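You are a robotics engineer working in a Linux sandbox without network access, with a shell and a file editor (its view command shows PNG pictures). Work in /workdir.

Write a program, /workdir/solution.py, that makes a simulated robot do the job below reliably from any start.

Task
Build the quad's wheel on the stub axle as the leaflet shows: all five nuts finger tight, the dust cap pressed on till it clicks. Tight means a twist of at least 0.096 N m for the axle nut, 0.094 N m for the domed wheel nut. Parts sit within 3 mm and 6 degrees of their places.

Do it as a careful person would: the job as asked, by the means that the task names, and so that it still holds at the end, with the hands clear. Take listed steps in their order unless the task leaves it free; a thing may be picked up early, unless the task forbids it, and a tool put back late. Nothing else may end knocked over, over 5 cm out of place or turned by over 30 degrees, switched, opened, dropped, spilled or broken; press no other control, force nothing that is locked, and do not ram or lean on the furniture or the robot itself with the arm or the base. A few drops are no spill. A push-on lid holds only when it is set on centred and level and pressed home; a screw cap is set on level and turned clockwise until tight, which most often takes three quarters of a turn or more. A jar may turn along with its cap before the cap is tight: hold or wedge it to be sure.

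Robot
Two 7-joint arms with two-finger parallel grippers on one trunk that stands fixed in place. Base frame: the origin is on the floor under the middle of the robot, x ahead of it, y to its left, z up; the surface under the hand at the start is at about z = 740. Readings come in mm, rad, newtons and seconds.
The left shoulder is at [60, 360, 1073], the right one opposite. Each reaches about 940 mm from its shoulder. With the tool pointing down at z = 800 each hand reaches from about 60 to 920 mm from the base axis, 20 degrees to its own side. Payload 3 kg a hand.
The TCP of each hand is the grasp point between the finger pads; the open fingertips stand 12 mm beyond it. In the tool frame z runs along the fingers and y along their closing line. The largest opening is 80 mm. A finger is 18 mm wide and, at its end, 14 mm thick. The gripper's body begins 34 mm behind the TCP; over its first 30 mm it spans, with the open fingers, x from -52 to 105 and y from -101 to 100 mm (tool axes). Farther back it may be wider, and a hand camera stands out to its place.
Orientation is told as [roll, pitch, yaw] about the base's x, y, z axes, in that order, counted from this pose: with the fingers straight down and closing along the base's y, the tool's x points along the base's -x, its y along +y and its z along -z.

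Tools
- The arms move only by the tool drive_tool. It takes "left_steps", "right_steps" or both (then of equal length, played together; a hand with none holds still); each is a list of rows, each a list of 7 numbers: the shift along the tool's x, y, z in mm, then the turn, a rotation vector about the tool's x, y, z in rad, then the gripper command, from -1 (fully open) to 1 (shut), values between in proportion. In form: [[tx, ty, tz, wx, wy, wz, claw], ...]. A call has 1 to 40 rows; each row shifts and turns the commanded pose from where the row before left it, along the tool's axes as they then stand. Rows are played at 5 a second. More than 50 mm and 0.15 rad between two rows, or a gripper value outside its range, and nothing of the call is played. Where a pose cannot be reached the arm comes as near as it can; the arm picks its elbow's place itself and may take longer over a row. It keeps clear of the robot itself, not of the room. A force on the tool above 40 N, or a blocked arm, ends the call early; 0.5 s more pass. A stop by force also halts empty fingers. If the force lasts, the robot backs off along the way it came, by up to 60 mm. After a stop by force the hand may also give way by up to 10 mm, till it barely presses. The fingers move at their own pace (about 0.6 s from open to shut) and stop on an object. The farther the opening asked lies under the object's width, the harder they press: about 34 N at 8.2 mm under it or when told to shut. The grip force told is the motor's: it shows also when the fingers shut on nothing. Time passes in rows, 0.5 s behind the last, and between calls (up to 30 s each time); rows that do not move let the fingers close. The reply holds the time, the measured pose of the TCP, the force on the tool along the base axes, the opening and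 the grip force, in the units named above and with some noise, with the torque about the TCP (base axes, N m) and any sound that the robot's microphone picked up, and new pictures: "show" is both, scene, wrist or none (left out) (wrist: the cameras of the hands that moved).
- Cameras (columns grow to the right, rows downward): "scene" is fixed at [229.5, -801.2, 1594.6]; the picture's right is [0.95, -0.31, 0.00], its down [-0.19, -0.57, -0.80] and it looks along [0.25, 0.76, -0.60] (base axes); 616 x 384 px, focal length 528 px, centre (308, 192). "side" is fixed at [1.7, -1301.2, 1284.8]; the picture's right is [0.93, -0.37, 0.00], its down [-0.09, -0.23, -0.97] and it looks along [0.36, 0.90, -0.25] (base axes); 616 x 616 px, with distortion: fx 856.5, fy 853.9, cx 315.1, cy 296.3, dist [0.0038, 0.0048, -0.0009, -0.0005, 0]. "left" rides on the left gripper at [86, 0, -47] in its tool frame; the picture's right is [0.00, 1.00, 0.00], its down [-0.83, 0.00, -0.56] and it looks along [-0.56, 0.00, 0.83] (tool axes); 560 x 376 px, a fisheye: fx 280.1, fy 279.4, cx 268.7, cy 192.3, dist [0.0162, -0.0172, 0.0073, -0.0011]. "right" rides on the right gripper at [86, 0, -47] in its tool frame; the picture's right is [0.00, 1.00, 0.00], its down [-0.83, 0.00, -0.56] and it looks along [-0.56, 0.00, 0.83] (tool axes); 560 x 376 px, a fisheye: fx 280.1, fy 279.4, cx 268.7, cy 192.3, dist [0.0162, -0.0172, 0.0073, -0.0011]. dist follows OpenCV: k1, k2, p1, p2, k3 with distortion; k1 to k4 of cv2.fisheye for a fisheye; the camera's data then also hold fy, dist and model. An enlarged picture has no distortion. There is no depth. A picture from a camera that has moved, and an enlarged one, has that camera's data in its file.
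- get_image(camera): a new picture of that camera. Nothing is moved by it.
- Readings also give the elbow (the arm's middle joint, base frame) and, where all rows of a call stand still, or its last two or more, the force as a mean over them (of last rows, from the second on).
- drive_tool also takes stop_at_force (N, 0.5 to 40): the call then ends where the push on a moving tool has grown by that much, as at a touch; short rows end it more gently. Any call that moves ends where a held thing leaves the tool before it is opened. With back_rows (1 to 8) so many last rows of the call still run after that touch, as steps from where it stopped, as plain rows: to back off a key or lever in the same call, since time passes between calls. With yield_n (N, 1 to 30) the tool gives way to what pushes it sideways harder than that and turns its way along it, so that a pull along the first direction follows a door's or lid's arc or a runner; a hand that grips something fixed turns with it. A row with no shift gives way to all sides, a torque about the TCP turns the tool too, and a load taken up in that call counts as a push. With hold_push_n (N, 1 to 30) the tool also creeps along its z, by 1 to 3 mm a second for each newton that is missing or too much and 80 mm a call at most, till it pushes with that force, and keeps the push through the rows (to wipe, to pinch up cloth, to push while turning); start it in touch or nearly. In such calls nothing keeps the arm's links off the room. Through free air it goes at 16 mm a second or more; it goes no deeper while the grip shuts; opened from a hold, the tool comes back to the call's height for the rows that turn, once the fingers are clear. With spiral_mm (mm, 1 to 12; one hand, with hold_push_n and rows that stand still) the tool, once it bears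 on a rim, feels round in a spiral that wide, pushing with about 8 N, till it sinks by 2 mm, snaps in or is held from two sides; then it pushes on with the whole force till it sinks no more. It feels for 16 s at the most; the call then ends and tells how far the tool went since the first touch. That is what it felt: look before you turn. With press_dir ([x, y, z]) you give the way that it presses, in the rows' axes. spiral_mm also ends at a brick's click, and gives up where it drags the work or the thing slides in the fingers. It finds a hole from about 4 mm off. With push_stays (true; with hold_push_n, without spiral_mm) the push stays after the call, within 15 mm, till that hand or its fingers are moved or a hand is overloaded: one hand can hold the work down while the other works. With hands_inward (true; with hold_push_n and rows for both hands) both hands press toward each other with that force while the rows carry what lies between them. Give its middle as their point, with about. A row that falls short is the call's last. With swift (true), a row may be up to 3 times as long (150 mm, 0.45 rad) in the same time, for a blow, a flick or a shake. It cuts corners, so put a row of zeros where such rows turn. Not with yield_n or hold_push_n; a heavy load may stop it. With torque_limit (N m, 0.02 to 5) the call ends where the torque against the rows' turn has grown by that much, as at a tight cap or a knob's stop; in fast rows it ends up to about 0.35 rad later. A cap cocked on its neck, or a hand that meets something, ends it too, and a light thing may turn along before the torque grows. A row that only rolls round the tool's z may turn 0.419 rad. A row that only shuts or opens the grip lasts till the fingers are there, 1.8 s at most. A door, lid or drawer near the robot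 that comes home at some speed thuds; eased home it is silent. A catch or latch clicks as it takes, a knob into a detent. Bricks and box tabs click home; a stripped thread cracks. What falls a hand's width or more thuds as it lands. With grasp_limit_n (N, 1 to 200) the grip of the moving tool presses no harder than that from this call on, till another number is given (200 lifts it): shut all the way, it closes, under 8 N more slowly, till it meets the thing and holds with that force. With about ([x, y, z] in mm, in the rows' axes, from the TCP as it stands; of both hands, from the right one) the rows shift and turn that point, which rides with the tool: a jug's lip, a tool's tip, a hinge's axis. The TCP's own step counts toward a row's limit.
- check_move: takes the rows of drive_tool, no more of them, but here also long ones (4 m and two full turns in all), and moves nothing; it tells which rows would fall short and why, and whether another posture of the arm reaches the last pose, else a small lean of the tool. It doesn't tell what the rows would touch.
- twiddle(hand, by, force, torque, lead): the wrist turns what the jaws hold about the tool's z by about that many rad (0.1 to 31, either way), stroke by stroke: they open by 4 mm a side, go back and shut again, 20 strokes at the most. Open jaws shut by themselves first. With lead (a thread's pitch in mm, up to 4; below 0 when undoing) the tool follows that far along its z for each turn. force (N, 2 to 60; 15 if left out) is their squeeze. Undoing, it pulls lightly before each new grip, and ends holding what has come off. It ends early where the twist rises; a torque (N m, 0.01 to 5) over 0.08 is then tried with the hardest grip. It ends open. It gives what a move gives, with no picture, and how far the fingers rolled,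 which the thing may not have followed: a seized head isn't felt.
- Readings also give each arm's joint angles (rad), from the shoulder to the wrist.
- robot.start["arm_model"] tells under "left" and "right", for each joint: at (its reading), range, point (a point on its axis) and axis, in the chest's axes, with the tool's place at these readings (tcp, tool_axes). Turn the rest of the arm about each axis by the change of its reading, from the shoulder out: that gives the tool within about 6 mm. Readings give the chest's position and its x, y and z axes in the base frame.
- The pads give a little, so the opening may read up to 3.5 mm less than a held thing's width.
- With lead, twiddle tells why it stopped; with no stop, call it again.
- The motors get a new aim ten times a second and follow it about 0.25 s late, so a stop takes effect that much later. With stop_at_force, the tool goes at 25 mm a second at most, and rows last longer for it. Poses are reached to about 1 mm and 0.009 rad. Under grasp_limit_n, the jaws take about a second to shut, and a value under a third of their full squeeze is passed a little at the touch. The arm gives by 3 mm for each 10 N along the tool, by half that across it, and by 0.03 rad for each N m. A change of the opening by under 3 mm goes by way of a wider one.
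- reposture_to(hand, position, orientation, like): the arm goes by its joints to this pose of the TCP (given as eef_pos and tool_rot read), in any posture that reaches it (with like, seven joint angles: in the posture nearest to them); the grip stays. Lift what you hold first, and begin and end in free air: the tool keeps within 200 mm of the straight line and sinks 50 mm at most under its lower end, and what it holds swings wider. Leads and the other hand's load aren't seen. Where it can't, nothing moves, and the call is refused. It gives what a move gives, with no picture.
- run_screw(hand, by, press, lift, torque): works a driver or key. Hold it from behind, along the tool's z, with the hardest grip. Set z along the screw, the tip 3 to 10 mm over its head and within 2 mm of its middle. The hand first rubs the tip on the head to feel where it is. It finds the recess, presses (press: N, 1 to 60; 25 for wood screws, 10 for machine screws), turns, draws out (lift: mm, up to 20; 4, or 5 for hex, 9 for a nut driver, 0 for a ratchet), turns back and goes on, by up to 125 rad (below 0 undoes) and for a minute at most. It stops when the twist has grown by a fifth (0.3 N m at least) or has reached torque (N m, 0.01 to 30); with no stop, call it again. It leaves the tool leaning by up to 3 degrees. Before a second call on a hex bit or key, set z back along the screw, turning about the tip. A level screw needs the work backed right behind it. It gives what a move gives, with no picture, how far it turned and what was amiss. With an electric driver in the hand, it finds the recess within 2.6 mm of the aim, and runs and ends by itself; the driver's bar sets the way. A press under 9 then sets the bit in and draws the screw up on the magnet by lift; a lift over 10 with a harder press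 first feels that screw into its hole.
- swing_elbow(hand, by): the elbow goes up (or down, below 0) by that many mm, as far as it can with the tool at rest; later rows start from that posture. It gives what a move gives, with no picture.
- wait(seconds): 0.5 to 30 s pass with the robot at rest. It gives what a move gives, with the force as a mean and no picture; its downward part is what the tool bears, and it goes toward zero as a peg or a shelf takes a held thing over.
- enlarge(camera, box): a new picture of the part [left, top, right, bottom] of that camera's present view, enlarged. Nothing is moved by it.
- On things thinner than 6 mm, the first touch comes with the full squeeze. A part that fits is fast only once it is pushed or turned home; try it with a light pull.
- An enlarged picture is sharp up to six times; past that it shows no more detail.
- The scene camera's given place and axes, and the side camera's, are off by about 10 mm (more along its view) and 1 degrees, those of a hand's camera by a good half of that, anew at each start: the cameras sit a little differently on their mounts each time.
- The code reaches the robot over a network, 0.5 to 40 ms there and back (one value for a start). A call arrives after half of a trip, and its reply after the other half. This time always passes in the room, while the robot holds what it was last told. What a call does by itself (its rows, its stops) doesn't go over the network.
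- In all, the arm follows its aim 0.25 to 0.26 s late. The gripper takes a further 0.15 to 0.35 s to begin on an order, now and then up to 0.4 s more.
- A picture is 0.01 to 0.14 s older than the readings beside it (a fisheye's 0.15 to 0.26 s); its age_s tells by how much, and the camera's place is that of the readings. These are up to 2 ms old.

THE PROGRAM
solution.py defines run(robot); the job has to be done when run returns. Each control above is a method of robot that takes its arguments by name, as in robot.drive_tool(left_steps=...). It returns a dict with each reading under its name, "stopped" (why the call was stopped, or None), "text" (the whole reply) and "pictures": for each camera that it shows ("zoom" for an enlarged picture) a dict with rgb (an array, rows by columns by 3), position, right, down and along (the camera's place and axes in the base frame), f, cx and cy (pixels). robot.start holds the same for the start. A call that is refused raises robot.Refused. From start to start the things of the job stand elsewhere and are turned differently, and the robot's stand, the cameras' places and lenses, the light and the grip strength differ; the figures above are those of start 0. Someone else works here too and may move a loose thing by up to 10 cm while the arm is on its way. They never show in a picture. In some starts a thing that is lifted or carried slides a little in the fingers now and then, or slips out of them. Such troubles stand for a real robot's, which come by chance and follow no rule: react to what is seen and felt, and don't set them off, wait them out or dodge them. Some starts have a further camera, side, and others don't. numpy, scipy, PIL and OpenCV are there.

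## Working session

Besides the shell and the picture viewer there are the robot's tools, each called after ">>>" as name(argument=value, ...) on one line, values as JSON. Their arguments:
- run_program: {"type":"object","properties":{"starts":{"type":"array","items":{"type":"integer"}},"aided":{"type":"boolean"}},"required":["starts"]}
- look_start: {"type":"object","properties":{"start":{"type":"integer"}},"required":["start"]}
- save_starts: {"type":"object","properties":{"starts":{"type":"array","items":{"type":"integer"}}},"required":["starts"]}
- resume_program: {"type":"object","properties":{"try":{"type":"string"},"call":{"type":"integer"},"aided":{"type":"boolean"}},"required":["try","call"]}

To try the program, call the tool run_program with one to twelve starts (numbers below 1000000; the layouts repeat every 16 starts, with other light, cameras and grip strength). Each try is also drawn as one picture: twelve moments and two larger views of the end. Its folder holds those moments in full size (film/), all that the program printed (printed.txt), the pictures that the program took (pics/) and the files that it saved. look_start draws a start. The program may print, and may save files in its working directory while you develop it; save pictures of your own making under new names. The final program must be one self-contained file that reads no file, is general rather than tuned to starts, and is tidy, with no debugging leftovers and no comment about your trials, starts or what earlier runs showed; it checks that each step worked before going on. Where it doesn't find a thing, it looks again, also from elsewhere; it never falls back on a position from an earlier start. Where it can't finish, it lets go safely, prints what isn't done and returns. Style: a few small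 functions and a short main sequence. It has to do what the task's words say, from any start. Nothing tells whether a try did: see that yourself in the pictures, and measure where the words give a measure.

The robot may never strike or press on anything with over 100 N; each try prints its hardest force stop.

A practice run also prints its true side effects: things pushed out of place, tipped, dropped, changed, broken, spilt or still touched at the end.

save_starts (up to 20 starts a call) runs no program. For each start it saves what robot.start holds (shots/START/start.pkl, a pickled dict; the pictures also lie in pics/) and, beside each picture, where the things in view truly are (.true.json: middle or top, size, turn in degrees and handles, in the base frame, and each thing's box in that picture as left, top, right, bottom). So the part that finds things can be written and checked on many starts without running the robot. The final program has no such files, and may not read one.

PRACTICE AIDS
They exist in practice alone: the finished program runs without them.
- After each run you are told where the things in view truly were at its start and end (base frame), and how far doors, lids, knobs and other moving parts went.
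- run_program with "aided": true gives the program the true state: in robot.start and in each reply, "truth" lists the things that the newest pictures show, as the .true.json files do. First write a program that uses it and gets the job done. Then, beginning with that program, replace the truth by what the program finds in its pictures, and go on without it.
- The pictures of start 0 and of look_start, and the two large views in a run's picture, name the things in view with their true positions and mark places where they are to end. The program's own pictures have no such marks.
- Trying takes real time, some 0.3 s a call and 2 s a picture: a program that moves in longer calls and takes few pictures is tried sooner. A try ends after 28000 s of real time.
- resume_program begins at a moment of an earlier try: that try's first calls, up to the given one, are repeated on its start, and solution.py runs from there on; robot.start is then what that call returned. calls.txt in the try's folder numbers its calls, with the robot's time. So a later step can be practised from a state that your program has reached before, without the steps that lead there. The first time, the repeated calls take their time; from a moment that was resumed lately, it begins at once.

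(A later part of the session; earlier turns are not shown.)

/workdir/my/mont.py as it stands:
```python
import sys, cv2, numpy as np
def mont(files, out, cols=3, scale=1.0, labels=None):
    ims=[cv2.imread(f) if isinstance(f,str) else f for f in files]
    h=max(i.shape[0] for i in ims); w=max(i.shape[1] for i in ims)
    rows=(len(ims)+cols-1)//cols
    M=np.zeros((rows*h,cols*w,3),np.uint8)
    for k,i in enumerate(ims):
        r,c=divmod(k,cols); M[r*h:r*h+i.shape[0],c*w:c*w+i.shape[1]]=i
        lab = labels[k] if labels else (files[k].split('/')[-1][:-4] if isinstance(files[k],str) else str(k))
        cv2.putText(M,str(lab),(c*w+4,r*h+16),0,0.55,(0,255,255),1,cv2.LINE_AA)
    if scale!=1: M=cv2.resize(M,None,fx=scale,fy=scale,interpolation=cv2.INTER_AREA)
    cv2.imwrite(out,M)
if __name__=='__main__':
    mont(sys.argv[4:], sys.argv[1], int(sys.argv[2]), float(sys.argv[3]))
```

```bash
cd /workdir; cat src/c_plate.py src/d_parts.py
```

```text
# ---------------------------------------------------------------- the axle's plate, and calibration on it

SCREW_TOP = 13.3                                # the plate's screw heads above the table
CALIBRATION_POSES = [                           # distance, turn from the arm's bearing, lean outward
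    (220, 1.4, 0.3), (230, 0.7, -0.45), (400, 0.5, 0.2), (215, 0, 0), (380, 0, 0.25), (400, -0.5, 0.2),
    (230, -1.5, -0.3), (300, -2.2, 0.2), (220, -3.1, 0.5)]


def level_grid(middle, half, step):
    """Points of a level square round `middle`; rows run along x."""
    offsets = np.arange(-half, half + step / 2, step)
    x, y = np.meshgrid(offsets, offsets, indexing="ij")
    return middle + np.stack([x, y, 0 * x], -1)


def find_plate(hand, table):
    """Roughly where the blue square plate is: x, y, the table's height and its turn."""
    for x, y in ((620, 250), (520, 100), (720, 100), (520, 350)):
        middle = np.array([x, y, table + 12.0])
        hand.point_camera(middle, 340, 0, -0.4)
        grid = level_grid(middle, 300, 2)
        view = hand.look(middle, 400)
        red, green, blue = np.moveaxis(view.sample(view.log, grid), -1, 0)
        mask = ndimage.binary_opening((blue > green + 0.08) & (blue > red + 0.15), iterations=2)
        blobs, count = ndimage.label(ndimage.binary_fill_holes(mask))
        for blob in range(1, count + 1):
            centre, sides, turn = cv2.minAreaRect(grid[blobs == blob][:, :2].astype(np.float32))
            if 98 < min(sides) and max(sides) < 124 and 4 * np.sum(blobs == blob) > 0.6 * np.prod(sides):
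                return np.array([*centre, table, np.radians(turn)])
    raise Trouble("the axle's plate was not found")


def plate_screws(plate):
    corners = [heading(plate[3] + np.pi / 4 + k * np.pi / 2) for k in range(4)]
    return plate[:3] + SCREW_TOP * UP + 44 * np.sqrt(2) * np.array(corners)


def screw_pixel(view, screw, turn, search):
    """Where the picture shows the cross of a screw head near `screw`, and how well it matches."""
    step = 0.2
    along, across, _ = np.moveaxis(abs(level_grid(np.zeros(3), 3, step) @ rot(turn * UP)), -1, 0)
    slots = (np.minimum(along, across) < 0.5) & (np.maximum(along, across) < 2.6)
    cross = cv2.GaussianBlur(1 - slots.astype(np.float32), (0, 0), 1.2)
    patch = view.sample(view.rgb, level_grid(screw, search + 3, step)).astype(np.float32).sum(2)
    match = cv2.matchTemplate(patch, cross, cv2.TM_CCOEFF_NORMED)
    i, j = np.add(np.unravel_index(match[1:-1, 1:-1].argmax(), match[1:-1, 1:-1].shape), 1)
    peak = np.array([i + summit(*match[i - 1:i + 2, j]), j + summit(*match[i, j - 1:j + 2])])
    return view.project(screw + [*(peak * step - search), 0]), match[i, j]


def summit(before, top, after):
    """The offset of a parabola's peak from the middle one of three samples."""
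    return np.clip(0.5 * (before - after) / (before - 2 * top + after - 1e-9), -1, 1)


def table_shade(views):
    pixels = np.log(np.vstack([view.soft[::8, ::8].reshape(-1, 3) for view in views]) + 5)
    return np.median(pixels[2 * pixels[:, 1] > pixels[:, 0] + pixels[:, 2] + 0.2], 0)


def calibrate(hand, plate, doubt):
    """Fits the camera's mounting error to the plate's screws; returns the plate's place, known to `doubt` mm."""
    views = []
    for pose in CALIBRATION_POSES:
        middle = plate[:3] + 30 * UP
        if hand.point_camera(middle, *pose):
            views.append(hand.look(middle, 95))
    start = fitted = np.r_[hand.error, plate]
    spread = np.array([6, 6, 6, 9, 9, 9, 2, 2, doubt, doubt, doubt, doubt / 100])

    def misses(guess):
        screws = plate_screws(guess[8:])
        for view in views:
            view.error = guess[:8]
        return np.concatenate([view.project(screws[k]) - pixel for view, k, pixel in seen]
                              + [0.4 * (guess - start) / spread])

    for search in (20, 8, 3):
        found = [(view, k, *screw_pixel(view, screw, fitted[11], search))
                 for view in views for k, screw in enumerate(plate_screws(fitted[8:]))]
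        seen = [(view, k, pixel) for view, k, pixel, match in found if match > 0.55]
        fitted = least_squares(misses, fitted, loss="cauchy", f_scale=search / 4, x_scale=spread).x
        close = np.sum(abs(misses(fitted)[:-len(start)]) < 1.5) / 2
    print("CAL", hand.side, fitted, len(views), len(seen), close, misses(fitted)[:-12].std())  # dev
    if close < 7:
        raise Trouble(f"the {hand.side} camera could not be calibrated")
    hand.error, hand.table_shade = fitted[:8], table_shade(views)
    return fitted[8:]


# ---------------------------------------------------------------- the parts and how they look

STUD_CIRCLE = 33.0


def ring(radius, z, count=40, at=(0, 0), facing=0):
    """Edge points as rows of place, tangent and the side from which they show (zero: from all sides)."""
    angle = np.linspace(0, 2 * np.pi, count, endpoint=False)
    cos, sin, zero = np.cos(angle), np.sin(angle), 0 * angle
    return np.stack([at[0] + radius * cos, at[1] + radius * sin, zero + z, -sin, cos, zero,
                     facing * cos, facing * sin, zero], 1)


def four_rings(radius, z):
    return np.vstack([ring(radius, z, 16, STUD_CIRCLE * heading(k * np.pi / 2)) for k in range(4)])


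def hexagon(across, z, facing=0):
    flats = np.repeat(ring(across / 2, z, 6, facing=facing), 7, axis=0)
    flats[:, :3] += flats[:, 3:6] * np.tile(np.linspace(-0.24, 0.24, 7) * across, 6)[:, None]
    return flats


@dataclass(eq=False)
class Kind:
    name: str
    count: int
    radius: float
    height: float
    edges: list
    colour: tuple                               # its name, and the radius and height where it shows
    width: float                                # the opening at which the fingers meet it
    tips: float                                 # the fingertips above its underside when it is held
    period: float = 0.0                         # the turn after which it looks the same (0: round)
    inside: bool = False                        # held by spreading the fingers in its bore


COLLAR = Kind("brass collar", 1, 11, 8, [ring(11, 7.4), ring(6.4, 7.4), ring(11, 0.1, facing=1)],
              ("brass", 8.7, 8), 22, 1.5)
BEARING = Kind("wheel bearing", 2, 16, 10,
               [ring(13.45, 9.75), ring(8.9, 9.75), ring(15.9, 9.7), ring(15.8, 0.2, facing=1)],
               ("red", 11.2, 9.8), 32, 3)
TUBE = Kind("distance tube", 1, 9, 20, [ring(8.95, 19.6), ring(6.45, 19.6), ring(8.9, 0.3, facing=1)],
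            ("steel", 7.7, 20), 18, 6)
HUB = Kind("wheel hub", 1, 43, 53, [ring(42.7, 35, 60), ring(16.3, 44.5), ring(20.8, 44.5), four_rings(3, 53.1)],
           ("steel", 39, 35), 42, 36.5, np.pi / 2)
AXLE_NUT = Kind("axle nut", 1, 10.5, 10, [hexagon(17, 10), ring(5.33, 10), ring(10.45, 1.8, facing=1)],
                ("steel", 7, 10), 17, 5.5, np.pi / 3)
LOWER_RIM = Kind("lower rim half", 1, 64, 22,
                 [ring(21.45, 22.2), ring(50.8, 20.7, facing=1), four_rings(4.65, 22.2), ring(63.8, 0.2, facing=1)],
                 ("red", 43, 22), 14, 16, np.pi / 2, True)
TYRE = Kind("tyre", 1, 109, 58, [ring(51.7, 45.4, 80), ring(51.7, 11.4, 80, facing=-1)],
            ("black", 80, 56), 75, 33, 0, True)
UPPER_RIM = Kind("upper rim half", 1, 64, 22, [ring(64, 22, 60), ring(49.45, 22), ring(21.2, 1), four_rings(4.5, 1.5)],
                 ("red", 57, 22), 68, 6, np.pi / 2, True)
DOMED_NUT = Kind("domed nut", 4, 7.5, 28, [ring(3, 28, 24), hexagon(13, 22, 1), hexagon(13, 0, 1)],
                 ("steel", 2, 28), 13, 14, np.pi / 3)
CAP = Kind("dust cap", 1, 16, 26, [ring(15.9, 21), ring(15.9, 0.3, facing=1)],
           ("black", 13, 24), 32, 12)
KINDS = [TYRE, LOWER_RIM, UPPER_RIM, HUB, BEARING, CAP, COLLAR, AXLE_NUT, TUBE, DOMED_NUT]


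def placed(edges, pose):
    """Places, tangents and facings of edge points; a pose is the underside's middle, the turn and two tilts."""
    R = rot([pose[4], pose[5], 0]) @ rot(pose[3] * UP)
    return pose[:3] + edges[:, :3] @ R.T, edges[:, 3:6] @ R.T, edges[:, 6:] @ R.T


def showing(view, edges, pose):
    """Those edge points that face the camera and are not behind a finger."""
    places, _, facings = placed(edges, pose)
    rays = view.pose()[0] - places
    rays /= np.linalg.norm(rays, axis=1)[:, None]
    faces = (np.sum(facings * rays, 1) > 0.15) | ~facings.any(1)
    ahead = (places[:, None] + np.arange(0, 60.0)[:, None] * rays[:, None] - view.tcp) @ view.R
    x, depth, z = ahead[..., 0], abs(ahead[..., 1]) - view.width / 2, ahead[..., 2]
    finger = (abs(x) < 10) & (z < TIP + 1) & (depth > -0.5) & (depth < 15 + 0.6 * np.clip(-z - 5, 0, 20))
    return edges[faces & ~finger.any(1)]


def nearby_edges(view, places, tangents, reach):
    """For each point the strongest edge within `reach` pixels: its pixel, its normal, and whether there is one."""
    pixels = view.project(places)
    normals = (view.project(places + 0.1 * tangents) - pixels)[:, ::-1] * (1, -1)
    normals /= np.linalg.norm(normals, axis=1)[:, None] + 1e-12
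    offsets = np.arange(-reach - 1, reach + 1.01, 0.5)
    line = np.clip(pixels[:, None] + offsets[:, None] * normals[:, None], -9, 9999).astype(np.float32)
    profile = cv2.remap(view.log, line[..., 0], line[..., 1], cv2.INTER_LINEAR, borderMode=cv2.BORDER_REPLICATE)
    slope = np.linalg.norm(profile[:, 2:] - profile[:, :-2], axis=2)
    best, row = slope[:, 1:-1].argmax(1) + 1, np.arange(len(pixels))
    before, top, after = slope[row, best - 1], slope[row, best], slope[row, best + 1]
    found = (top >= np.maximum(before, after)) & (top > 0.03) & view.holds(places)
    return pixels + (offsets[best + 1] + 0.5 * summit(before, top, after))[:, None] * normals, normals, found


def fit(view, kind, pose, free=(0, 1, 3), reach=2.0):
    """Adjusts the `free` numbers of a pose to the picture's edges; returns it with the share of edges found."""
    pose, free = np.array(pose, float), [i for i in free if i != 3 or kind.period]
    scale = view.f / np.linalg.norm(pose[:3] - view.pose()[0])
    for span in (reach, reach / 2, 0.6, 0.4, 0.3):
        edges, span = showing(view, np.vstack(kind.edges), pose), max(1.5, round(span * scale))
        if len(edges) < 10:
            return pose, 0.0
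        pixels, normals, found = nearby_edges(view, *placed(edges, pose)[:2], span)
        now, *nudged = [np.sum((view.project(placed(edges, pose + nudge)[0]) - pixels) * normals, 1)[found]
                        for nudge in [0, *1e-3 * np.eye(6)[free]]]
        slopes, change = (nudged - now).T * 1e3, np.zeros(len(free))
        for _ in range(8):
            weighted = slopes.T / (1 + ((now + slopes @ change) * 4 / span) ** 2)
            change = -np.linalg.solve(weighted @ slopes + 0.01 * np.eye(len(free)), weighted @ now)
        pose[free] += change
    return pose, found.mean()


def colours(view, points):
    """For each colour, at which of a two-dimensional array of points the picture shows it."""
    shade = np.log(view.sample(view.soft, points) + 5) - view.table_shade
    red, green, blue = np.moveaxis(shade, -1, 0)
    bright = shade.mean(-1)
    found = dict(table=np.linalg.norm(shade - bright[..., None], axis=-1) < 0.085, red=red - green > 0.6,
                 brass=(green - blue > 0.2) & (red - green < 0.6) & (red > green),
                 tape=(green - blue > 0.5) & (red - green < 0.5))
    found["black"] = (bright < -0.45) & ~(found["table"] | found["red"] | found["brass"])
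    found["steel"] = ~(found["red"] | found["brass"])
    return {name: where & view.holds(points) for name, where in found.items()}


def stands_on_table(view, kind, place):
    """Whether the part's colour shows at a place, with bare table round it."""
    colour, radius, z = kind.colour
    around = colours(view, place + ring(kind.radius + 10, 0)[None, :, :3])
    return (colours(view, place + ring(radius, z)[None, :, :3])[colour].mean() > 0.55
            and np.mean(around["table"] | around["tape"]) > 0.3)


def likely_places(view, kind, middle, half):
    """Places near `middle`, best first, where the picture's edges run like the part's rings; with scores."""
    rings = [e for e in kind.edges if np.ptp(np.hypot(*e[:, :2].T)) < 2 and e[0, 2] > kind.height / 2]
    step = max(0.8, kind.radius / 50)
    size = int(kind.radius / step) + 2
    x, y, _ = np.moveaxis(level_grid(np.zeros(3), size * step, step), -1, 0)
    grid, score = level_grid(middle, half + size * step, step), 0
    for edges in rings:
        flat = view.sample(view.log, grid + edges[0, 2] * UP)
        field = np.sum((cv2.Scharr(flat, -1, 0, 1) + 1j * cv2.Scharr(flat, -1, 1, 0)) ** 2, 2) / 32 ** 2
        band = np.exp(-((np.hypot(x, y) - np.hypot(*edges[:, :2].T).mean()) / step) ** 2)
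        kernel = band / band.sum() * np.exp(-2j * np.arctan2(y, x))
        score = score + signal.fftconvolve(field / (abs(field) + 0.04 ** 2), kernel, "same").real / len(rings)
    peaks = (score == ndimage.maximum_filter(score, 7)) & (score > 0.25) & (abs(grid - middle).max(2) <= half)
    order = np.argsort(-score[peaks])
    return grid[peaks][order], score[peaks][order]


def best_fit(view, kind, place, reach=1.5):
    """The best level fit near a place, over all turns of the part."""
    turns = np.arange(0, kind.period, 2.5 / min(kind.radius, STUD_CIRCLE)) if kind.period else [0]
    return max((fit(view, kind, [*place, turn, 0, 0], reach=reach) for turn in turns), key=lambda found: found[1])


def sightings(view, kind, middle, half):
    """Poses and scores of what looks like this kind of part, standing on the table within `half` of `middle`."""
    found = []
    for place, score in zip(*likely_places(view, kind, middle, half)):
        if all(apart(place, pose) > kind.radius / 2 for pose, _ in found) and stands_on_table(view, kind, place):
            pose, share = best_fit(view, kind, place)
            found.append((pose, (score + 2 * share) / 3))
            if len(found) > 2 * kind.count + 2:
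                break
    return found
```

```bash
cd /workdir; cat src/e_bench.py; cat my/dev.py my/t10.py my/ld.py my/sv4.py
```

```text
# ---------------------------------------------------------------- the bench: what lies where, and where a hand fits

CELL = 3.0                                      # the grain of the bench's map
TILES = [(110, 230), (110, 30), (110, -170), (110, -370), (-110, -370), (-110, -170), (-110, 30), (-110, 230)]


@dataclass(eq=False)
class Part:
    kind: Kind
    pose: np.ndarray


@dataclass
class Grasp:
    hand: Hand
    tcp: np.ndarray
    yaw: float
    lean: np.ndarray
    gap: float                                  # to the nearest thing in the way


def opening(kind):
    """How far the fingers are open on their way to a part."""
    return max(0, kind.width - 14) if kind.inside else kind.width + 12


def hand_outline(width):
    """Points on the fingers, the gripper's body, the camera and the wrist, in tool axes."""
    def block(xs, ys, zs):
        return [(x, y, z) for x in xs for y in ys for z in zs]

    def pair(*ys):
        return [side * (width / 2 + y) for y in ys for side in (-1, 1)]

    body = np.linspace(-101, 101, 13)
    return np.array(block((-9, 0, 9), pair(0, 7, 14), (TIP, 4, -5)) + block((-10, 10), pair(10, 21), (-15,))
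                    + block((-10, 10), pair(27), (-25,)) + block((-19, 19), body, (-34,))
                    + block((-28, 28), body[::2], (-110,)) + block((-52, -30), (-17, 0, 17), (-47, -84))
                    + block((96,), (-13, 13), (-49,)) + block((77, 110), (-13, 13), (-66,))
                    + [*ring(46, -113, 12)[:, :3], *ring(60, -200, 12)[:, :3]])


class Bench:
    def __init__(self, plate):
        self.plate, self.axle = plate, plate[:3]
        self.parts = []                         # the loose ones
        self.wheel = (14, 84)                   # radius and height of what stands on the plate
        self.grid = level_grid(self.axle + [30, -90, 0], 540, CELL)
        self.bare = np.zeros(self.grid.shape[:2], bool)

    def take_stock(self, views, kinds):
        """Adds missing parts of these kinds from the views, the best matches first."""
        found = [(score, Part(kind, pose)) for kind in kinds for wide, tile, middle in views
                 for pose, score in sightings(wide if kind.radius > 40 else tile, kind, middle, 135)]
        for score, part in sorted(found, key=lambda match: -match[0]):
            kind, pose = part.kind, part.pose
            on_plate = abs((pose[:3] - self.axle) @ rot(self.plate[3] * UP)).max() < 54 + kind.radius / 2
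            taken = any(apart(pose, other.pose) < kind.radius + other.kind.radius - 4 for other in self.parts)
            if score > 0.66 and not on_plate and not taken and self.missing(kind):
                self.parts.append(part)
                print("FOUND", kind.name, pose[:4], round(score, 2))  # dev

    def missing(self, kind):
        return self.due[kind] - sum(part.kind is kind for part in self.parts)

    def map_floor(self, views):
        """Notes where the bare table shows, and how far each spot is from low and from tall foreign things."""
        for wide, _, _ in views:
            seen = colours(wide, self.grid)
            self.bare |= seen["table"] | ndimage.binary_opening(seen["tape"], np.ones((17, 1)))
        for place, radius in [(self.axle, 76)] + [(part.pose, part.kind.radius) for part in self.parts]:
            self.bare |= np.linalg.norm(self.grid[..., :2] - place[:2], axis=2) < radius + 8
        self.bare = ~ndimage.binary_opening(~self.bare, np.ones((2, 2)))
        before_table = (np.cumsum(self.bare, 0) == 0) & (self.bare.sum(0) > 30)
        things, count = ndimage.label(~self.bare & ~before_table)
        tall = (np.bincount(things.ravel()) * CELL ** 2 > 1200)[things] & (things > 0)
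        self.from_tall, self.from_low, self.from_edge = (
            ndimage.distance_transform_edt(~where, CELL) for where in (tall, (things > 0) & ~tall, ~self.bare))

    def lookup(self, distances, points):
        cells = (points[..., :2] - self.grid[0, 0, :2]) / CELL
        return ndimage.map_coordinates(distances, np.moveaxis(cells, -1, 0), order=1, mode="nearest")

    def posts(self, without=None, wheel=None):
        """The known things as upright cylinders: x, y, radius, height."""
        corners = [(*screw[:2], 14, 14) for screw in plate_screws(self.plate)]
        return ([(*self.axle[:2], *(wheel or self.wheel)), (*self.axle[:2], 60, 13)] + corners
                + [(*p.pose[:2], p.kind.radius, p.kind.height) for p in self.parts if p is not without])

    def gaps(self, points, posts):
        """How far points are from everything but the table top."""
        x, y, radius, top = np.array(posts).T
        z = points[..., 2] - self.axle[2]
        level = np.hypot(points[..., :1] - x, points[..., 1:2] - y) - radius
        return np.min([np.maximum(level, z[..., None] - top).min(-1), self.lookup(self.from_tall, points),
                       np.maximum(self.lookup(self.from_low, points), z - 25)], 0)

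    def grasp(self, hand, kind, pose, posts, tilts=(0,)):
        """The roomiest way for this hand to take a part at a pose, leaning as little as it can; or None."""
        bearing = hand.bearing(pose)
        yaws = bearing + np.arange(-40, 41) * np.pi / 36
        if kind is HUB:
            posts = posts + [(*stud[:2], 0, HUB.height) for stud in studs(pose)]
        elif kind is UPPER_RIM:
            yaws = pose[3] + np.pi / 4 + np.arange(-6, 6) * np.pi / 2
        elif kind in (AXLE_NUT, DOMED_NUT):
            yaws = pose[3] + np.arange(-16, 16) * np.pi / 6
        outline = np.vstack([hand_outline(opening(kind)), hand_outline(kind.width)[:54]])
        best, best_worth = None, -np.inf
        for tilt in tilts:
            for yaw in yaws:
                lean = lean_to(yaw, tilt)
                R = attitude(yaw, lean)
                tcp = pose[:3] + (kind.tips + 9 * abs(np.sin(tilt))) * UP - TIP * R[:, 2]
                if hand.reaches(tcp, yaw, lean):
                    points = tcp + outline @ R.T
                    gap = min(self.gaps(points, posts).min(), 15 + points[54:-54, 2].min() - self.axle[2] - 20)
                    worth = min(gap, 14) - 8 * abs(tilt) - 0.6 * abs(yaw - bearing + 0.3 * hand.sign)
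                    if worth > best_worth:
                        best, best_worth = Grasp(hand, tcp, yaw, lean, gap), worth
        return best


def studs(pose):
    return [pose[:3] + STUD_CIRCLE * heading(pose[3] + k * np.pi / 2) for k in range(4)]


# ---- dev only
import pickle
np.set_printoptions(precision=2,suppress=True,linewidth=170)
LOG=[]; CALLS=[]; TAG=[""]; TRUTH={}
_look=Hand.look
class _Spy:
    def __init__(s,robot): s.r=robot; s.start=robot.start; s.t=0; s.last=robot.start; s.Refused=robot.Refused
    def __getattr__(s,k):
        f=getattr(s.r,k)
        def g(**a):
            s.last=f(**a); s.t=s.last.get("t",s.t); CALLS.append((k,{x:y for x,y in a.items() if "steps" not in x},TAG[0],{x:y for x,y in s.last.items() if x not in ("pictures","text")},s.last["text"][-300:] if k!="drive_tool" else "")); return s.last
        return g
def look(self,place,radius):
    v=_look(self,place,radius); r=self.robot.last
    LOG.append(dict(tag=TAG[0],pic=r["pictures"]["zoom"],tcp=self.tcp,width=self.width,error=self.error.copy(),place=np.array(place),truth=r.get("truth"),t=self.robot.t,side=self.side))
    return v
Hand.look=look
def dump():
    for e in LOG:
        if "jpg" not in e["pic"]:
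            e["pic"]=dict(e["pic"]); e["pic"]["jpg"]=cv2.imencode(".png",e["pic"].pop("rgb"))[1]
    pickle.dump(LOG,open("log.pkl","wb")); pickle.dump(CALLS,open("calls.pkl","wb"))
def run(robot):
    robot=_Spy(robot)
    L,Rr=Hand(robot,"left"),Hand(robot,"right")
    try:
        Rr.move([450,-420,1080],0)
        TAG[0]="plate"; plate=find_plate(L,740); print(plate)
        TAG[0]="cal"; plate=calibrate(L,plate,10); print(robot.t)
        A=plate[:3]
        tiles=[A+[dx,dy,0] for dx,dy in ((110,230),(110,30),(110,-170),(110,-370),(-110,-370),(-110,-170),(-110,30),(-110,230))]
        for P in sorted(tiles,key=lambda P:apart(P,L.shoulder)<580):
            ok=any(L.point_camera(P,330,*o) for o in ([(0,-LENS_PITCH)] if apart(P,L.shoulder)<580 else [(-np.pi,LENS_PITCH),(-np.pi,0.85)]))
            if not ok: print("unreached",P-A)
            TAG[0]="wide"; L.look(P,400); TAG[0]="tile"; L.look(P,165)
        print(robot.t)
        L.move([360,420,1090],0)
        TAG[0]="calR"; calibrate(Rr,plate,0.1); print(robot.t)
        Rr.move([450,-420,1080],0)
        TAG[0]="elbow"
        L.move([480,250,1000],0); L.read(robot.swing_elbow(hand="left",by=-15)); L.move([560,200,950],0); L.move([480,250,1000],0)
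        L.read(robot.swing_elbow(hand="left",by=100))
        L.read(robot.swing_elbow(hand="left",by=-15))
        q=np.array(robot.last["left_joint angles"]); q[[2,4]]=0; q[0]=-L.bearing(L.tcp)
        L.read(robot.reposture_to(hand="left",position=L.tcp.tolist(),orientation=robot.last["left_tool_rot"],like=q.tolist()))
    finally:
        dump()
import sys,pickle,cv2,numpy as np,importlib.util,glob
sys.path.insert(0,'/workdir/my')
from mont import mont
np.set_printoptions(precision=2,suppress=True,linewidth=170)
class S: pass
ns={'__name__':'ld'}
for f in sorted(glob.glob('/workdir/src/*.py')): exec(compile(open(f).read(),f,'exec'),ns)
globals().update({k:v for k,v in ns.items() if not k.startswith('__')})
def load(run):
    out=[]
    for e in pickle.load(open(glob.glob(f'/workdir/runs/{run}/log.pkl')[0],'rb')):
        h=S(); h.tcp=e['tcp']; h.width=e['width']; h.error=e['error']; h.table_shade=None; p=dict(e['pic']); p['rgb']=cv2.imdecode(p['jpg'],1)
        v=View(p,h); v.tag=e['tag']; v.place=e['place']; v.truth=e['truth']; v.t=e['t']; v.side=e['side']; out.append(v)
    for side,tag in (('left','cal'),('right','calR')):
        c=[v for v in out if v.side==side][1 if side=='left' else 0:][:6]
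        if c:
            sh=table_shade(c)
            for v in out:
                if v.side==side: v.table_shade=sh
    return out
def bgr(im,g=1.3): return np.clip(im[...,::-1]*g,0,255).astype(np.uint8)
import sys,time; sys.path.insert(0,'/workdir/my')
from ld import *
class R: start=pickle.load(open('/workdir/shots/0/start.pkl','rb'))
L,Rh=Hand(R,'left'),Hand(R,'right'); out=[]
TILTS=(0.2,-0.2,0.35,-0.35,0.5,-0.5,0.6,-0.6)
for run in sys.argv[1:]:
    V=load(run); t=time.time(); T=[v for v in V if v.tag=='tile']; W=[v for v in V if v.tag=='wide']
    A=T[0].place*0; A=np.mean([v.place for v in T],0)+[0,70,0]
    b=Bench(np.r_[A,0]); b.due={k:k.count for k in KINDS}; views=[(w,v,v.place) for w,v in zip(W,T)]
    ns['print']=lambda *a:None
    b.take_stock(views,KINDS); b.map_floor(views); print(run,A,'time',round(time.time()-t,1),'missing',[k.name for k in KINDS if b.missing(k)])
    im=np.zeros(b.bare.shape+(3,),np.uint8); im[b.bare]=(60,120,60); im[b.from_low==0]=(0,200,255); im[b.from_tall==0]=(60,60,200); im=cv2.resize(im,None,fx=1.3,fy=1.3,interpolation=0)
    for p in b.parts:
        c=(p.pose[:2]-b.grid[0,0,:2])/CELL*1.3; cv2.circle(im,(int(c[1]),int(c[0])),int(p.kind.radius/CELL*1.3),(255,255,255),1)
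    out.append(im); t=time.time()
    order=[COLLAR,BEARING,TUBE,HUB,AXLE_NUT,LOWER_RIM,TYRE,UPPER_RIM,DOMED_NUT,CAP]
    for p in sorted(b.parts,key=lambda p:order.index(p.kind)):
        g=b.grasp(L,p.kind,p.pose,b.posts(p)); s=''
        if g is None or g.gap<6:
            for h in (L,Rh):
                q=b.grasp(h,p.kind,p.pose,b.posts(p),(0,)+TILTS)
                s+=f" | {h.side} "+(f"gap {q.gap:.1f} tilt {np.linalg.norm(q.lean):.2f} rel {q.yaw-h.bearing(p.pose):.2f}" if q else 'none')
            print('   ',p.kind.name,p.pose[:2].round(),g and round(g.gap,1),s)
        b.parts.remove(p)
    print('    plan time',round(time.time()-t,1))
mont(out,'/workdir/my/m1.png',4,1)
```

```bash
cd /workdir; cat my/core1.py my/steps1.py; for i in 4 5 6 7; do echo "--- t$i"; cat my/t$i.py; done; ls runs | tail -30; ls start0 start0/pics shots | head -80
```

```text
import numpy as np, cv2, pickle
from scipy.optimize import least_squares
from scipy.spatial.transform import Rotation as Rot
np.set_printoptions(precision=2,suppress=True,linewidth=170)
DOWN = np.diag([-1.0, 1.0, -1.0]); UP=np.array([0,0,1.])
MOUNT=np.array([86,0,-47.]); CAM=np.array([[0,1,0],[-0.8265,0,-0.5629],[-0.5629,0,0.8265]]).T
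TIP=12.0
def rotv(v): return Rot.from_rotvec(v).as_matrix()
def ori(yaw=0.0, pitch=0.0, roll=0.0):
    return Rot.from_euler("xyz", [roll, pitch, yaw]).as_matrix() @ DOWN
def extra(r):
    return " | ".join(l for l in r["text"].split("\n") if not l.startswith(("left_","right_","t:","chest","left joints","right joints")))
def tr(r, name):
    return [(t["centre"],t["yaw"],t["tilt"]) for t in r.get("truth", []) if name in t["name"]]
class View:
    def __init__(s, z, hand):
        s.rgb=z['rgb']; s.f=z['f']; s.c=np.array([z['cx'],z['cy']])
        s.R=Rot.from_matrix(np.array([z['right'],z['down'],z['along']]).T@CAM.T).as_matrix(); s.p=hand.p.copy(); s.w=hand.w; s.R=rotv(hand.bias)@s.R
        s.img=cv2.GaussianBlur(np.log(s.rgb.astype(np.float32)+25),(0,0),0.8); s.cal=hand.cal
    def pose(s,cal=None):
        cal=s.cal if cal is None else cal
        return s.p+s.R@(MOUNT+cal[:3]), s.R@CAM@rotv(cal[3:]/1000)
    def proj(s,P,cal=None):
        C,M=s.pose(cal); v=(P-C)@M
        return s.c+s.f*v[...,:2]/v[...,2:]
    def ortho(s,P,half,res):
        g=np.arange(-half,half+1e-6,res); X,Y=np.meshgrid(P[0]+g,P[1]+g,indexing='ij')
        u=s.proj(np.stack([X,Y,np.full_like(X,P[2])],-1)).astype(np.float32)
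        return cv2.remap(s.rgb,u[...,0],u[...,1],cv2.INTER_LINEAR)
    def edges(s,P,T,reach):
        u=s.proj(P); t=s.proj(P+0.1*T)-u; n=np.stack([t[:,1],-t[:,0]],1); n/=np.linalg.norm(n,axis=1)[:,None]
        k=np.arange(-reach-1,reach+1.01,0.5); g=(u[:,None]+k[None,:,None]*n[:,None]).astype(np.float32)
        prof=cv2.remap(s.img,g[...,0],g[...,1],cv2.INTER_LINEAR,borderMode=cv2.BORDER_REPLICATE)
        d=np.linalg.norm(prof[:,2:]-prof[:,:-2],axis=2); k=k[1:-1]
        i=np.argmax(d[:,1:-1],1)+1; r=np.arange(len(u)); a,b,c=d[r,i-1],d[r,i],d[r,i+1]
        off=k[i]+0.25*np.clip((a-c)/(a-2*b+c-1e-9),-2,2)
        ok=(b>=a)&(b>=c)&(b>0.03)&(u>2).all(1)&(u<np.array(s.rgb.shape[1::-1])-3).all(1)
        return u+off[:,None]*n, n, ok
    def cross(v,P,half=12,res=0.2):
        o=v.ortho(P,half,res).astype(np.float32).sum(2)
        g=np.arange(-3,3.01,res); X,Y=np.meshgrid(g,g,indexing='ij')
        t=1-(((abs(X)<0.5)&(abs(Y)<2.6))|((abs(Y)<0.5)&(abs(X)<2.6))).astype(np.float32)
        t=cv2.GaussianBlur(t,(0,0),1.2)
        s=cv2.matchTemplate(o,t,cv2.TM_CCOEFF_NORMED); i,j=np.unravel_index(s[1:-1,1:-1].argmax(),(s.shape[0]-2,s.shape[1]-2)); i+=1;j+=1
        sub=lambda a,b,c:0.5*(a-c)/(a-2*b+c-1e-9)
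        d=np.array([i+sub(*s[i-1:i+2,j]),j+sub(*s[i,j-1:j+2])])*res-half+3
        return v.proj(np.array([P[0]+d[0],P[1]+d[1],P[2]])), s[i,j]
class Hand:
    def __init__(s, robot, side):
        s.robot, s.side, s.claw, s.cal, s.log = robot, side, -1.0, np.zeros(6), []
        s.take(robot.start); s.bias=np.zeros(3)
        s.claw = 1.0 if s.gf>5 else float(np.clip(1-s.w/40,-1,1))
    def take(s, r):
        s.r = r
        s.p = np.array(r[s.side+"_eef_pos"], float)
        s.R = Rot.from_euler("xyz", r[s.side+"_tool_rot"]).as_matrix() @ DOWN
        s.F = np.array(r[s.side+"_ft_force"]); s.T = np.array(r[s.side+"_wrist_torque"])
        s.w = r[s.side+"_width"]; s.gf = r[s.side+"_gripper_force"]; s.q = np.array(r[s.side+"_joint angles"])
        return r
    def drive(s, rows, **k):
        return s.take(s.robot.drive_tool(**{s.side+"_steps": [[float(x) for x in r] for r in rows]}, **k))
    def rows(s, p, R=None, step=40, turn=0.14):
        R = s.R if R is None else R
        rv = Rot.from_matrix(s.R.T @ R).as_rotvec(); d = np.array(p, float)-s.p
        n = max(1, int(np.ceil(max(np.linalg.norm(d)/step, np.linalg.norm(rv)/turn))))
        out=[]; C=s.R
        for i in range(n):
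            out.append([*(C.T@d/n), *(rv/n), s.claw]); C = C @ rotv(rv/n)
        return out
    def move(s, p, R=None, step=40, turn=0.14, settle=1, **k):
        rows = s.rows(p, R, step, turn) + [[0]*6+[s.claw]]*settle
        for i in range(0, len(rows), 40):
            r = s.drive(rows[i:i+40], **k)
            if r["stopped"]: print("   STOP", r["stopped"][:150]); break
        return r
    def trim(s,p,R,tol=0.45,n=8):
        p=np.array(p,float)
        for i in range(n):
            e=p-s.p
            if np.hypot(e[0],e[1])<tol and abs(e[2])<1.5*tol and Rot.from_matrix(s.R.T@R).magnitude()<0.01: break
            s.move(s.p+0.8*e,R,settle=1)
        print("   trim",i,s.p-p)
    def down(s,d,force=5,step=2,**k):
        return s.move(s.p-[0,0,d],step=step,stop_at_force=force,settle=0,**k)
    def grip(s, width, **k):
        s.claw = float(np.clip(1-width/40, -1, 1))
        return s.drive([[0]*6+[s.claw]]*2, **k)
    def pix(s, P):
        v = (np.array(P)-s.p-s.R@(MOUNT+s.cal[:3])) @ s.R@CAM
        r = np.hypot(v[0], v[1]); th = np.arctan2(r, v[2])
        return np.array([268.7, 192.3]) + 280*th*v[:2]/max(r,1e-9), np.linalg.norm(v)
    def look(s, P, radius, tag=""):
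        u,d = s.pix(P); half=max(45,280*radius/d)
        box=[int(max(0,u[0]-half)), int(max(0,u[1]-half)), int(min(560,u[0]+half)), int(min(376,u[1]+half))]
        r=s.robot.enlarge(camera=s.side, box=box); s.truth=r
        z=r["pictures"]["zoom"]; s.log.append((tag,z,s.p.copy(),s.w,s.cal.copy(),np.array(P),r.get("truth")))
        return View(z,s)
    def aim(s, P, dist, yaw=0, pitch=0):
        R = ori(yaw, pitch)
        return s.move(np.array(P) - R @ (MOUNT + dist*CAM[:,2]), R, settle=2)
    def show(s, tag=""):
        print(tag, "t", s.r["t"], "p", s.p, "rot", s.r[s.side+"_tool_rot"], "F", s.F, "T", s.T, "w", s.w, "gf", s.gf, extra(s.r)[:400])
def screws(x):
    return np.array([[x[0]+88/2**.5*np.cos(a+x[3]),x[1]+88/2**.5*np.sin(a+x[3]),x[2]] for a in np.pi/4+np.pi/2*np.arange(4)])
def calibrate(H,c0):
    V=[]
    for yaw,pitch,d in ((0,0,230),(1.3,0.25,220),(0,0.5,230),(-1.4,0.0,230),(0,-0.3,260)):
        H.aim([*c0,770],d,yaw,pitch); V.append(H.look([*c0,760],85,"plate"))
    x=np.r_[np.zeros(6),c0[0],c0[1],753,0]
    for it in range(3):
        S=screws(x[6:])
        O=[(k,j,*v.cross(S[j],14 if it==0 else 5)) for k,v in enumerate(V) for j in range(4)]
        O=[o for o in O if o[3]>0.55]
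        def res(x): 
            S=screws(x[6:]); return np.concatenate([V[k].proj(S[j],x[:6])-u for k,j,u,_ in O]+[x[:6]/np.r_[5,5,5,9,9,9]*0.4])
        x=least_squares(res,x,loss='cauchy',f_scale=0.7).x
        for v in V: v.cal=x[:6]
    H.cal=x[:6]; print("cal",list(np.round(x,2)),res(x).std(),len(O))
    return np.r_[x[6:8],x[8]-13.3]
def ring(r,z,n=40,at=(0,0),facing=0):
    a=np.linspace(0,2*np.pi,n,endpoint=False); c,s=np.cos(a),np.sin(a)
    return np.stack([at[0]+r*c,at[1]+r*s,0*a+z,-s,c,0*a,facing*c,facing*s,0*a],1)
def four(r,z): return np.vstack([ring(r,z,16,33.0*np.array(d)) for d in ((1,0),(0,1),(-1,0),(0,-1))])
def hexagon(af,z,facing=0):
    out=[]
    for a in np.arange(6)*np.pi/3:
        c,s=np.cos(a),np.sin(a)
        out+=[[af/2*c-t*s,af/2*s+t*c,z,-s,c,0,facing*c,facing*s,0] for t in np.linspace(-0.24,0.24,7)*af]
    return np.array(out)
M=dict(collar=[ring(11,7.4),ring(6.4,7.4),ring(11,0.1,facing=1)],
 bearing=[ring(13.45,9.75),ring(8.9,9.75),ring(15.9,9.7),ring(15.8,0.2,facing=1)],
 tube=[ring(8.95,19.6),ring(6.45,19.6),ring(8.9,0.3,facing=1)],
 anut=[hexagon(17,10),ring(5.33,10),ring(10.45,1.8,facing=1)],
 dnut=[ring(3,28,24),hexagon(13,22,1),hexagon(13,0,1)],
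 cap=[ring(11.9,25.6),ring(15.9,21),ring(15.9,0.3,facing=1)],
 hub=[ring(42.7,35,60),ring(16.3,44.5),ring(20.8,44.5),four(3,53.1)],
 disc=[ring(21.45,22.2),ring(50.8,20.7,facing=1),four(4.65,22.2),ring(63.8,0.2,facing=1)],
 dish=[ring(64,22,60),ring(49.45,22),ring(21.2,1),four(4.5,1.5)],
 tyre=[ring(51.7,45.4,80),ring(51.7,11.4,80,facing=-1)])
M={k:np.vstack(v) for k,v in M.items()}
SYM=dict(anut=np.pi/3,dnut=np.pi/3,hub=np.pi/2,disc=np.pi/2,dish=np.pi/2)
def place(m,x):
    R=rotv([x[4],x[5],0])@rotv([0,0,x[3]]); return x[:3]+m[:,:3]@R.T, m[:,3:6]@R.T, m[:,6:]@R.T
def visible(v,m,x):
    P,T,N=place(m,x); C=v.pose()[0]; d=C-P; d/=np.linalg.norm(d,axis=1)[:,None]
    ok=((N*d).sum(1)>0.15)|(abs(N).sum(1)==0)
    Q=((P-v.p)@v.R)[:,None]+np.arange(0,50,1.)[None,:,None]*(d@v.R)[:,None]
    y=abs(Q[...,1])-v.w/2
    hid=((abs(Q[...,0])<10)&(y>-0.5)&(y<15+np.clip(-Q[...,2]-5,0,20)*0.6)&(Q[...,2]<13)).any(1)
    return m[ok&~hid]
def fit(v,name,x,free=(0,1,3),reach=2.0,m0=None):
    x=np.array(x,float); free=[i for i in free if i!=3 or name in SYM]
    for mm in (reach,reach/2,0.6,0.4,0.3):
        m=visible(v,M[name] if m0 is None else m0,x); px=max(1.5,np.round(mm*v.f/np.linalg.norm(x[:3]-v.pose()[0])))
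        u,n,ok=v.edges(*place(m,x)[:2],px)
        def res(d):
            y=x.copy(); y[free]+=d
            return np.r_[((v.proj(place(m,y)[0])-u)*n).sum(1)[ok],0.01*d]
        d=least_squares(res,np.zeros(len(free)),loss='cauchy',f_scale=px/4).x; x[free]+=d
    return x, ok.mean(), np.median(abs(res(d)))
def locate(v,name,P,free=(0,1,3),yaw=None,reach=2.0):
    yaws=[yaw] if yaw is not None else np.arange(0,SYM[name],0.1) if name in SYM else [0]
    out=max((fit(v,name,[*P,a,0,0],free,reach) for a in yaws),key=lambda o:o[1])
    print("   locate",name,out[0],round(out[1],2),round(out[2],2)); return out[0]
def pick(L,name,xy,tipz,width,yaw=0,T=740,turn=None,shut=0,off=0):
    L.move([*L.p[:2],max(L.p[2],890)])
    L.grip(width+16)
    L.move([*xy,max(L.p[2],890)],ori(yaw))
    L.move([*xy,T+tipz+TIP+55],ori(yaw),settle=2)
    x=locate(L.look([*xy,T+10],width/2+25,name),name,[*xy,T])
    if name in SYM:
        a=x[3]+turn; yaw+=(a-yaw+SYM[name]/2)%SYM[name]-SYM[name]/2
    R=ori(yaw); p=np.array([*x[:2],T+tipz+TIP])
    L.move(p+[0,0,20],R); L.move(p+[0,0,3],R,step=10); L.trim(p,R)
    L.grip(shut); L.show("gripped")
    L.move(L.p+[0,0,15],step=8); L.move([*L.p[:2],890],settle=2); L.show("lifted")
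    y=locate(L.look(L.p-[0,0,10],width/2+15,name+"_held"),name,L.p-[0,0,tipz+TIP],free=(0,1,2,3),yaw=x[3])
    print("   in hand",(y[:3]-L.p)@L.R, tr(L.truth,NAMES[name]), L.p)
    return (y[:3]-L.p)@L.R
NAMES=dict(collar="collar",bearing="bearing",tube="tube",hub="hub",anut="axle nut",dnut="domed",cap="cap",disc="rim",dish="rim",tyre="tyre")
def thread(L,name,A,held,entry,end,width,yaw=0):
    R=ori(yaw); p=A+[0,0,entry]-R@held
    L.move([*p[:2],max(L.p[2],p[2]+10)],R); L.move(p+[0,0,2],R,step=20); L.trim(p,R)
    L.down(entry-end,force=6); L.show("down"); print("   bottom at",(L.p+L.R@held)-A)
    L.grip(width+8); L.show("opened")
    L.move([*L.p[:2],890],step=20,settle=2)
    L.look(A+[0,0,45],55,name+"_on"); print("   now",tr(L.truth,NAMES[name]))

def setup(robot):
    L = Hand(robot, "left"); Rr = Hand(robot, "right")
    L.cal=np.array([-3.22,-2.05,3.41,-2.19,-8.2,5.03]); L.bias=np.array([0.00185,0,0])
    return L,Rr,np.array([638.06,245.07,740])
--- t4
def pick(L,name,xy,tipz,width,yaw=0,T=740,turn=None,shut=0,off=0):
    L.move([*L.p[:2],max(L.p[2],890)])
    L.grip(width+16)
    L.move([*xy,max(L.p[2],890)],ori(yaw))
    L.move([*xy,T+tipz+TIP+55],ori(yaw),settle=2)
    x=locate(L.look([*xy,T+10],width/2+25,name),name,[*xy,T])
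    if name in SYM:
        a=x[3]+turn; yaw+=(a-yaw+SYM[name]/2)%SYM[name]-SYM[name]/2
    R=ori(yaw); p=np.array([*x[:2],T+tipz+TIP])
    L.move(p+[0,0,20],R); L.move(p+[0,0,3],R,step=10); L.trim(p,R)
    L.grip(shut); L.show("gripped")
    L.move(L.p+[0,0,15],step=8); L.move([*L.p[:2],890],settle=2); L.show("lifted")
    y=locate(L.look(L.p-[0,0,10],width/2+15,name+"_held"),name,L.p-[0,0,tipz+TIP],free=(0,1,2,3),yaw=x[3])
    print("   in hand",(y[:3]-L.p)@L.R, tr(L.truth,NAMES[name]), L.p)
    return (y[:3]-L.p)@L.R
NAMES=dict(collar="collar",bearing="bearing",tube="tube",hub="hub",anut="axle nut",dnut="domed",cap="cap",disc="rim",dish="rim",tyre="tyre")
def thread(L,name,A,held,entry,end,width,yaw=0):
    R=ori(yaw); p=A+[0,0,entry]-R@held
    L.move([*p[:2],max(L.p[2],p[2]+10)],R); L.move(p+[0,0,2],R,step=20); L.trim(p,R)
    L.look(A+[0,0,entry],45,name+"_entry")
    L.down(entry-end,force=6); L.show("down"); print("   bottom at",(L.p+L.R@held)-A)
    L.grip(width+8); L.show("opened")
    L.move([*L.p[:2],890],step=20,settle=2)
    L.look(A+[0,0,45],55,name+"_on"); print("   now",tr(L.truth,NAMES[name]))
def run(robot):
    L = Hand(robot, "left"); Rr = Hand(robot, "right")
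    Rr.move([500,-300,1050], ori())
    A=calibrate(L,(639,248)); print("axle",A)
    try:
        h=pick(L,"collar",(431,367),1.5,22); thread(L,"collar",A,h,88,41,22)
        h=pick(L,"bearing",(528,333),1.5,32); thread(L,"bearing",A,h,88,41,32)
        h=pick(L,"tube",(490,541),6,18,yaw=1.3); thread(L,"tube",A,h,88,37,18)
        L.move([500,300,950],ori())
        h=pick(L,"hub",(741,-82),37,42,yaw=-0.9,turn=np.pi/4); thread(L,"hub",A,h,88,26,42)
        h=pick(L,"bearing",(492,210),5,32); thread(L,"bearing",A,h,88,66,32)
    finally:
        pickle.dump(L.log,open("log.pkl","wb"))
--- t5
def run(robot):
    L = Hand(robot, "left"); Rr = Hand(robot, "right")
    Rr.move([500,-300,1050], ori())
    c=[638,245]
    for yaw in (0,1.4,0.7,-0.8,-1.6,-2.5):
        for pitch,roll,d in ((0,0,215),(0.55,0,220),(0.2,0.45,230),(0.2,-0.45,230),(-0.4,0,270),(0.1,0,360)):
            R=ori(yaw,pitch,roll); p=np.array([*c,770])-R@(MOUNT+d*CAM[:,2])
            L.move(p,R,settle=3); L.look([*c,770],95,"plate"); print(yaw,pitch,roll,d,L.p-p,extra(L.r)[:80])
    pickle.dump(L.log,open("log.pkl","wb"))
--- t6
def run(robot):
    L,Rr,A=setup(robot)
    try:
        R=ori(np.radians(13)); Rr.grip(58); Rr.move([741,-82,900],R); Rr.move([741,-82,792],R,step=15); Rr.trim([741,-82,789],R); Rr.grip(0); Rr.show("hub R")
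        Rr.move([741,-82,810],R,step=10); Rr.move([680,-40,810],R,step=15); Rr.down(25); Rr.show("set"); Rr.grip(58); Rr.move([680,-40,950],R); Rr.move([500,-300,1050], ori())
        h=pick(L,"collar",(431,367),1.5,22); thread(L,"collar",A,h,87,41,22)
        h=pick(L,"bearing",(528,333),1.5,32); thread(L,"bearing",A,h,87,41,32)
        h=pick(L,"tube",(490,541),13,18,yaw=1.0); thread(L,"tube",A,h,87,37,18)
        L.move([500,300,950],ori())
        h=pick(L,"hub",(680,-40),37,42,yaw=0,turn=np.pi/4); thread(L,"hub",A,h,87,26,42)
        h=pick(L,"bearing",(492,210),5,32); thread(L,"bearing",A,h,87,66,32)
        h=pick(L,"anut",(734,197),5.5,17,turn=0)
        R=ori(); p=A+[0,0,87]-R@h
        L.move([*p[:2],890],R); L.move(p+[0,0,2],R,step=20); L.trim(p,R)
        L.down(12,force=4,step=1); L.show("down"); print("   bottom at",(L.p+L.R@h)-A)
    finally:
        pickle.dump(L.log,open("log.pkl","wb"))
--- t7
def run(robot):
    L,Rr,A=setup(robot)
    try:
        v=L.look(A+[0,0,60],55,"a"); x=locate(v,"hub",A+[0,0,28]); print(x[:3]-A)
        R=ori(x[3]-np.pi/4); L.grip(54); L.move(A+[0,0,100],R); L.trim(A+[0,0,78],R); L.grip(0); L.show("hub gripped")
        for d in ([1,0,0],[0,1,0],[-1,0,0],[0,-1,0],[0,0,0]):
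            L.move(A+[0,0,78]+d,R); L.show(str(d)); print(tr(L.r,"bearing"))
            L.look(A+[0,0,60],40,"w"); print(tr(L.truth,"wheel bearing"),tr(L.truth,"hub"))
        L.grip(54); L.move(A+[0,0,150],ori(),settle=2)
        v=L.look(A+[0,0,60],55,"a"); x=locate(v,"hub",A+[0,0,28]); print(x[:3]-A)
        L.grip(32); L.move([734,197,890],ori(0.2)); L.move([734,197,765],ori(0.2),step=15,stop_at_force=8); L.trim([734,197,757.5],ori(0.2)); L.grip(0); L.show("nut")
        h=np.array([0,0,L.p[2]-740])
        L.move(L.p+[0,0,100],step=20)
        R=ori(); p=A+[0,0,87]-R@h
        L.move([*p[:2],890],R); L.move(p+[0,0,2],R,step=20); L.trim(p,R); L.look(L.p-[0,0,10],20,"nut")
        L.down(12,force=4,step=1); L.show("down"); print("   bottom at",(L.p+L.R@h)-A)
        for i in range(3):
            L.take(robot.twiddle(hand="left",by=6.28,lead=1.5,torque=0.15)); L.show("tw"); L.look(L.p-[0,0,10],25,"tw"); print(tr(L.truth,"axle nut"),tr(L.truth,"hub"))
    finally:
        pickle.dump(L.log,open("log.pkl","wb"))
011_start0
011_start2
011_start3
012_start0
012_start1
012_start10
012_start12
012_start13
012_start14
012_start3
012_start6
012_start8
012_start9
013_start1
013_start12
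013_start6
013_start9
014_start0
014_start13
014_start14
014_start8
015_start1
015_start6
015_start8
015_start9
016_start1
016_start12
016_start14
016_start6
017_start0
shots:
0
1
10
11
12
13
14
15
2
3
4
5
6
7
8
9

start0:
pics

start0/pics:
000_left.json
000_left.png
000_right.json
000_right.png
000_scene.json
000_scene.png
000_side.json
000_side.png
```

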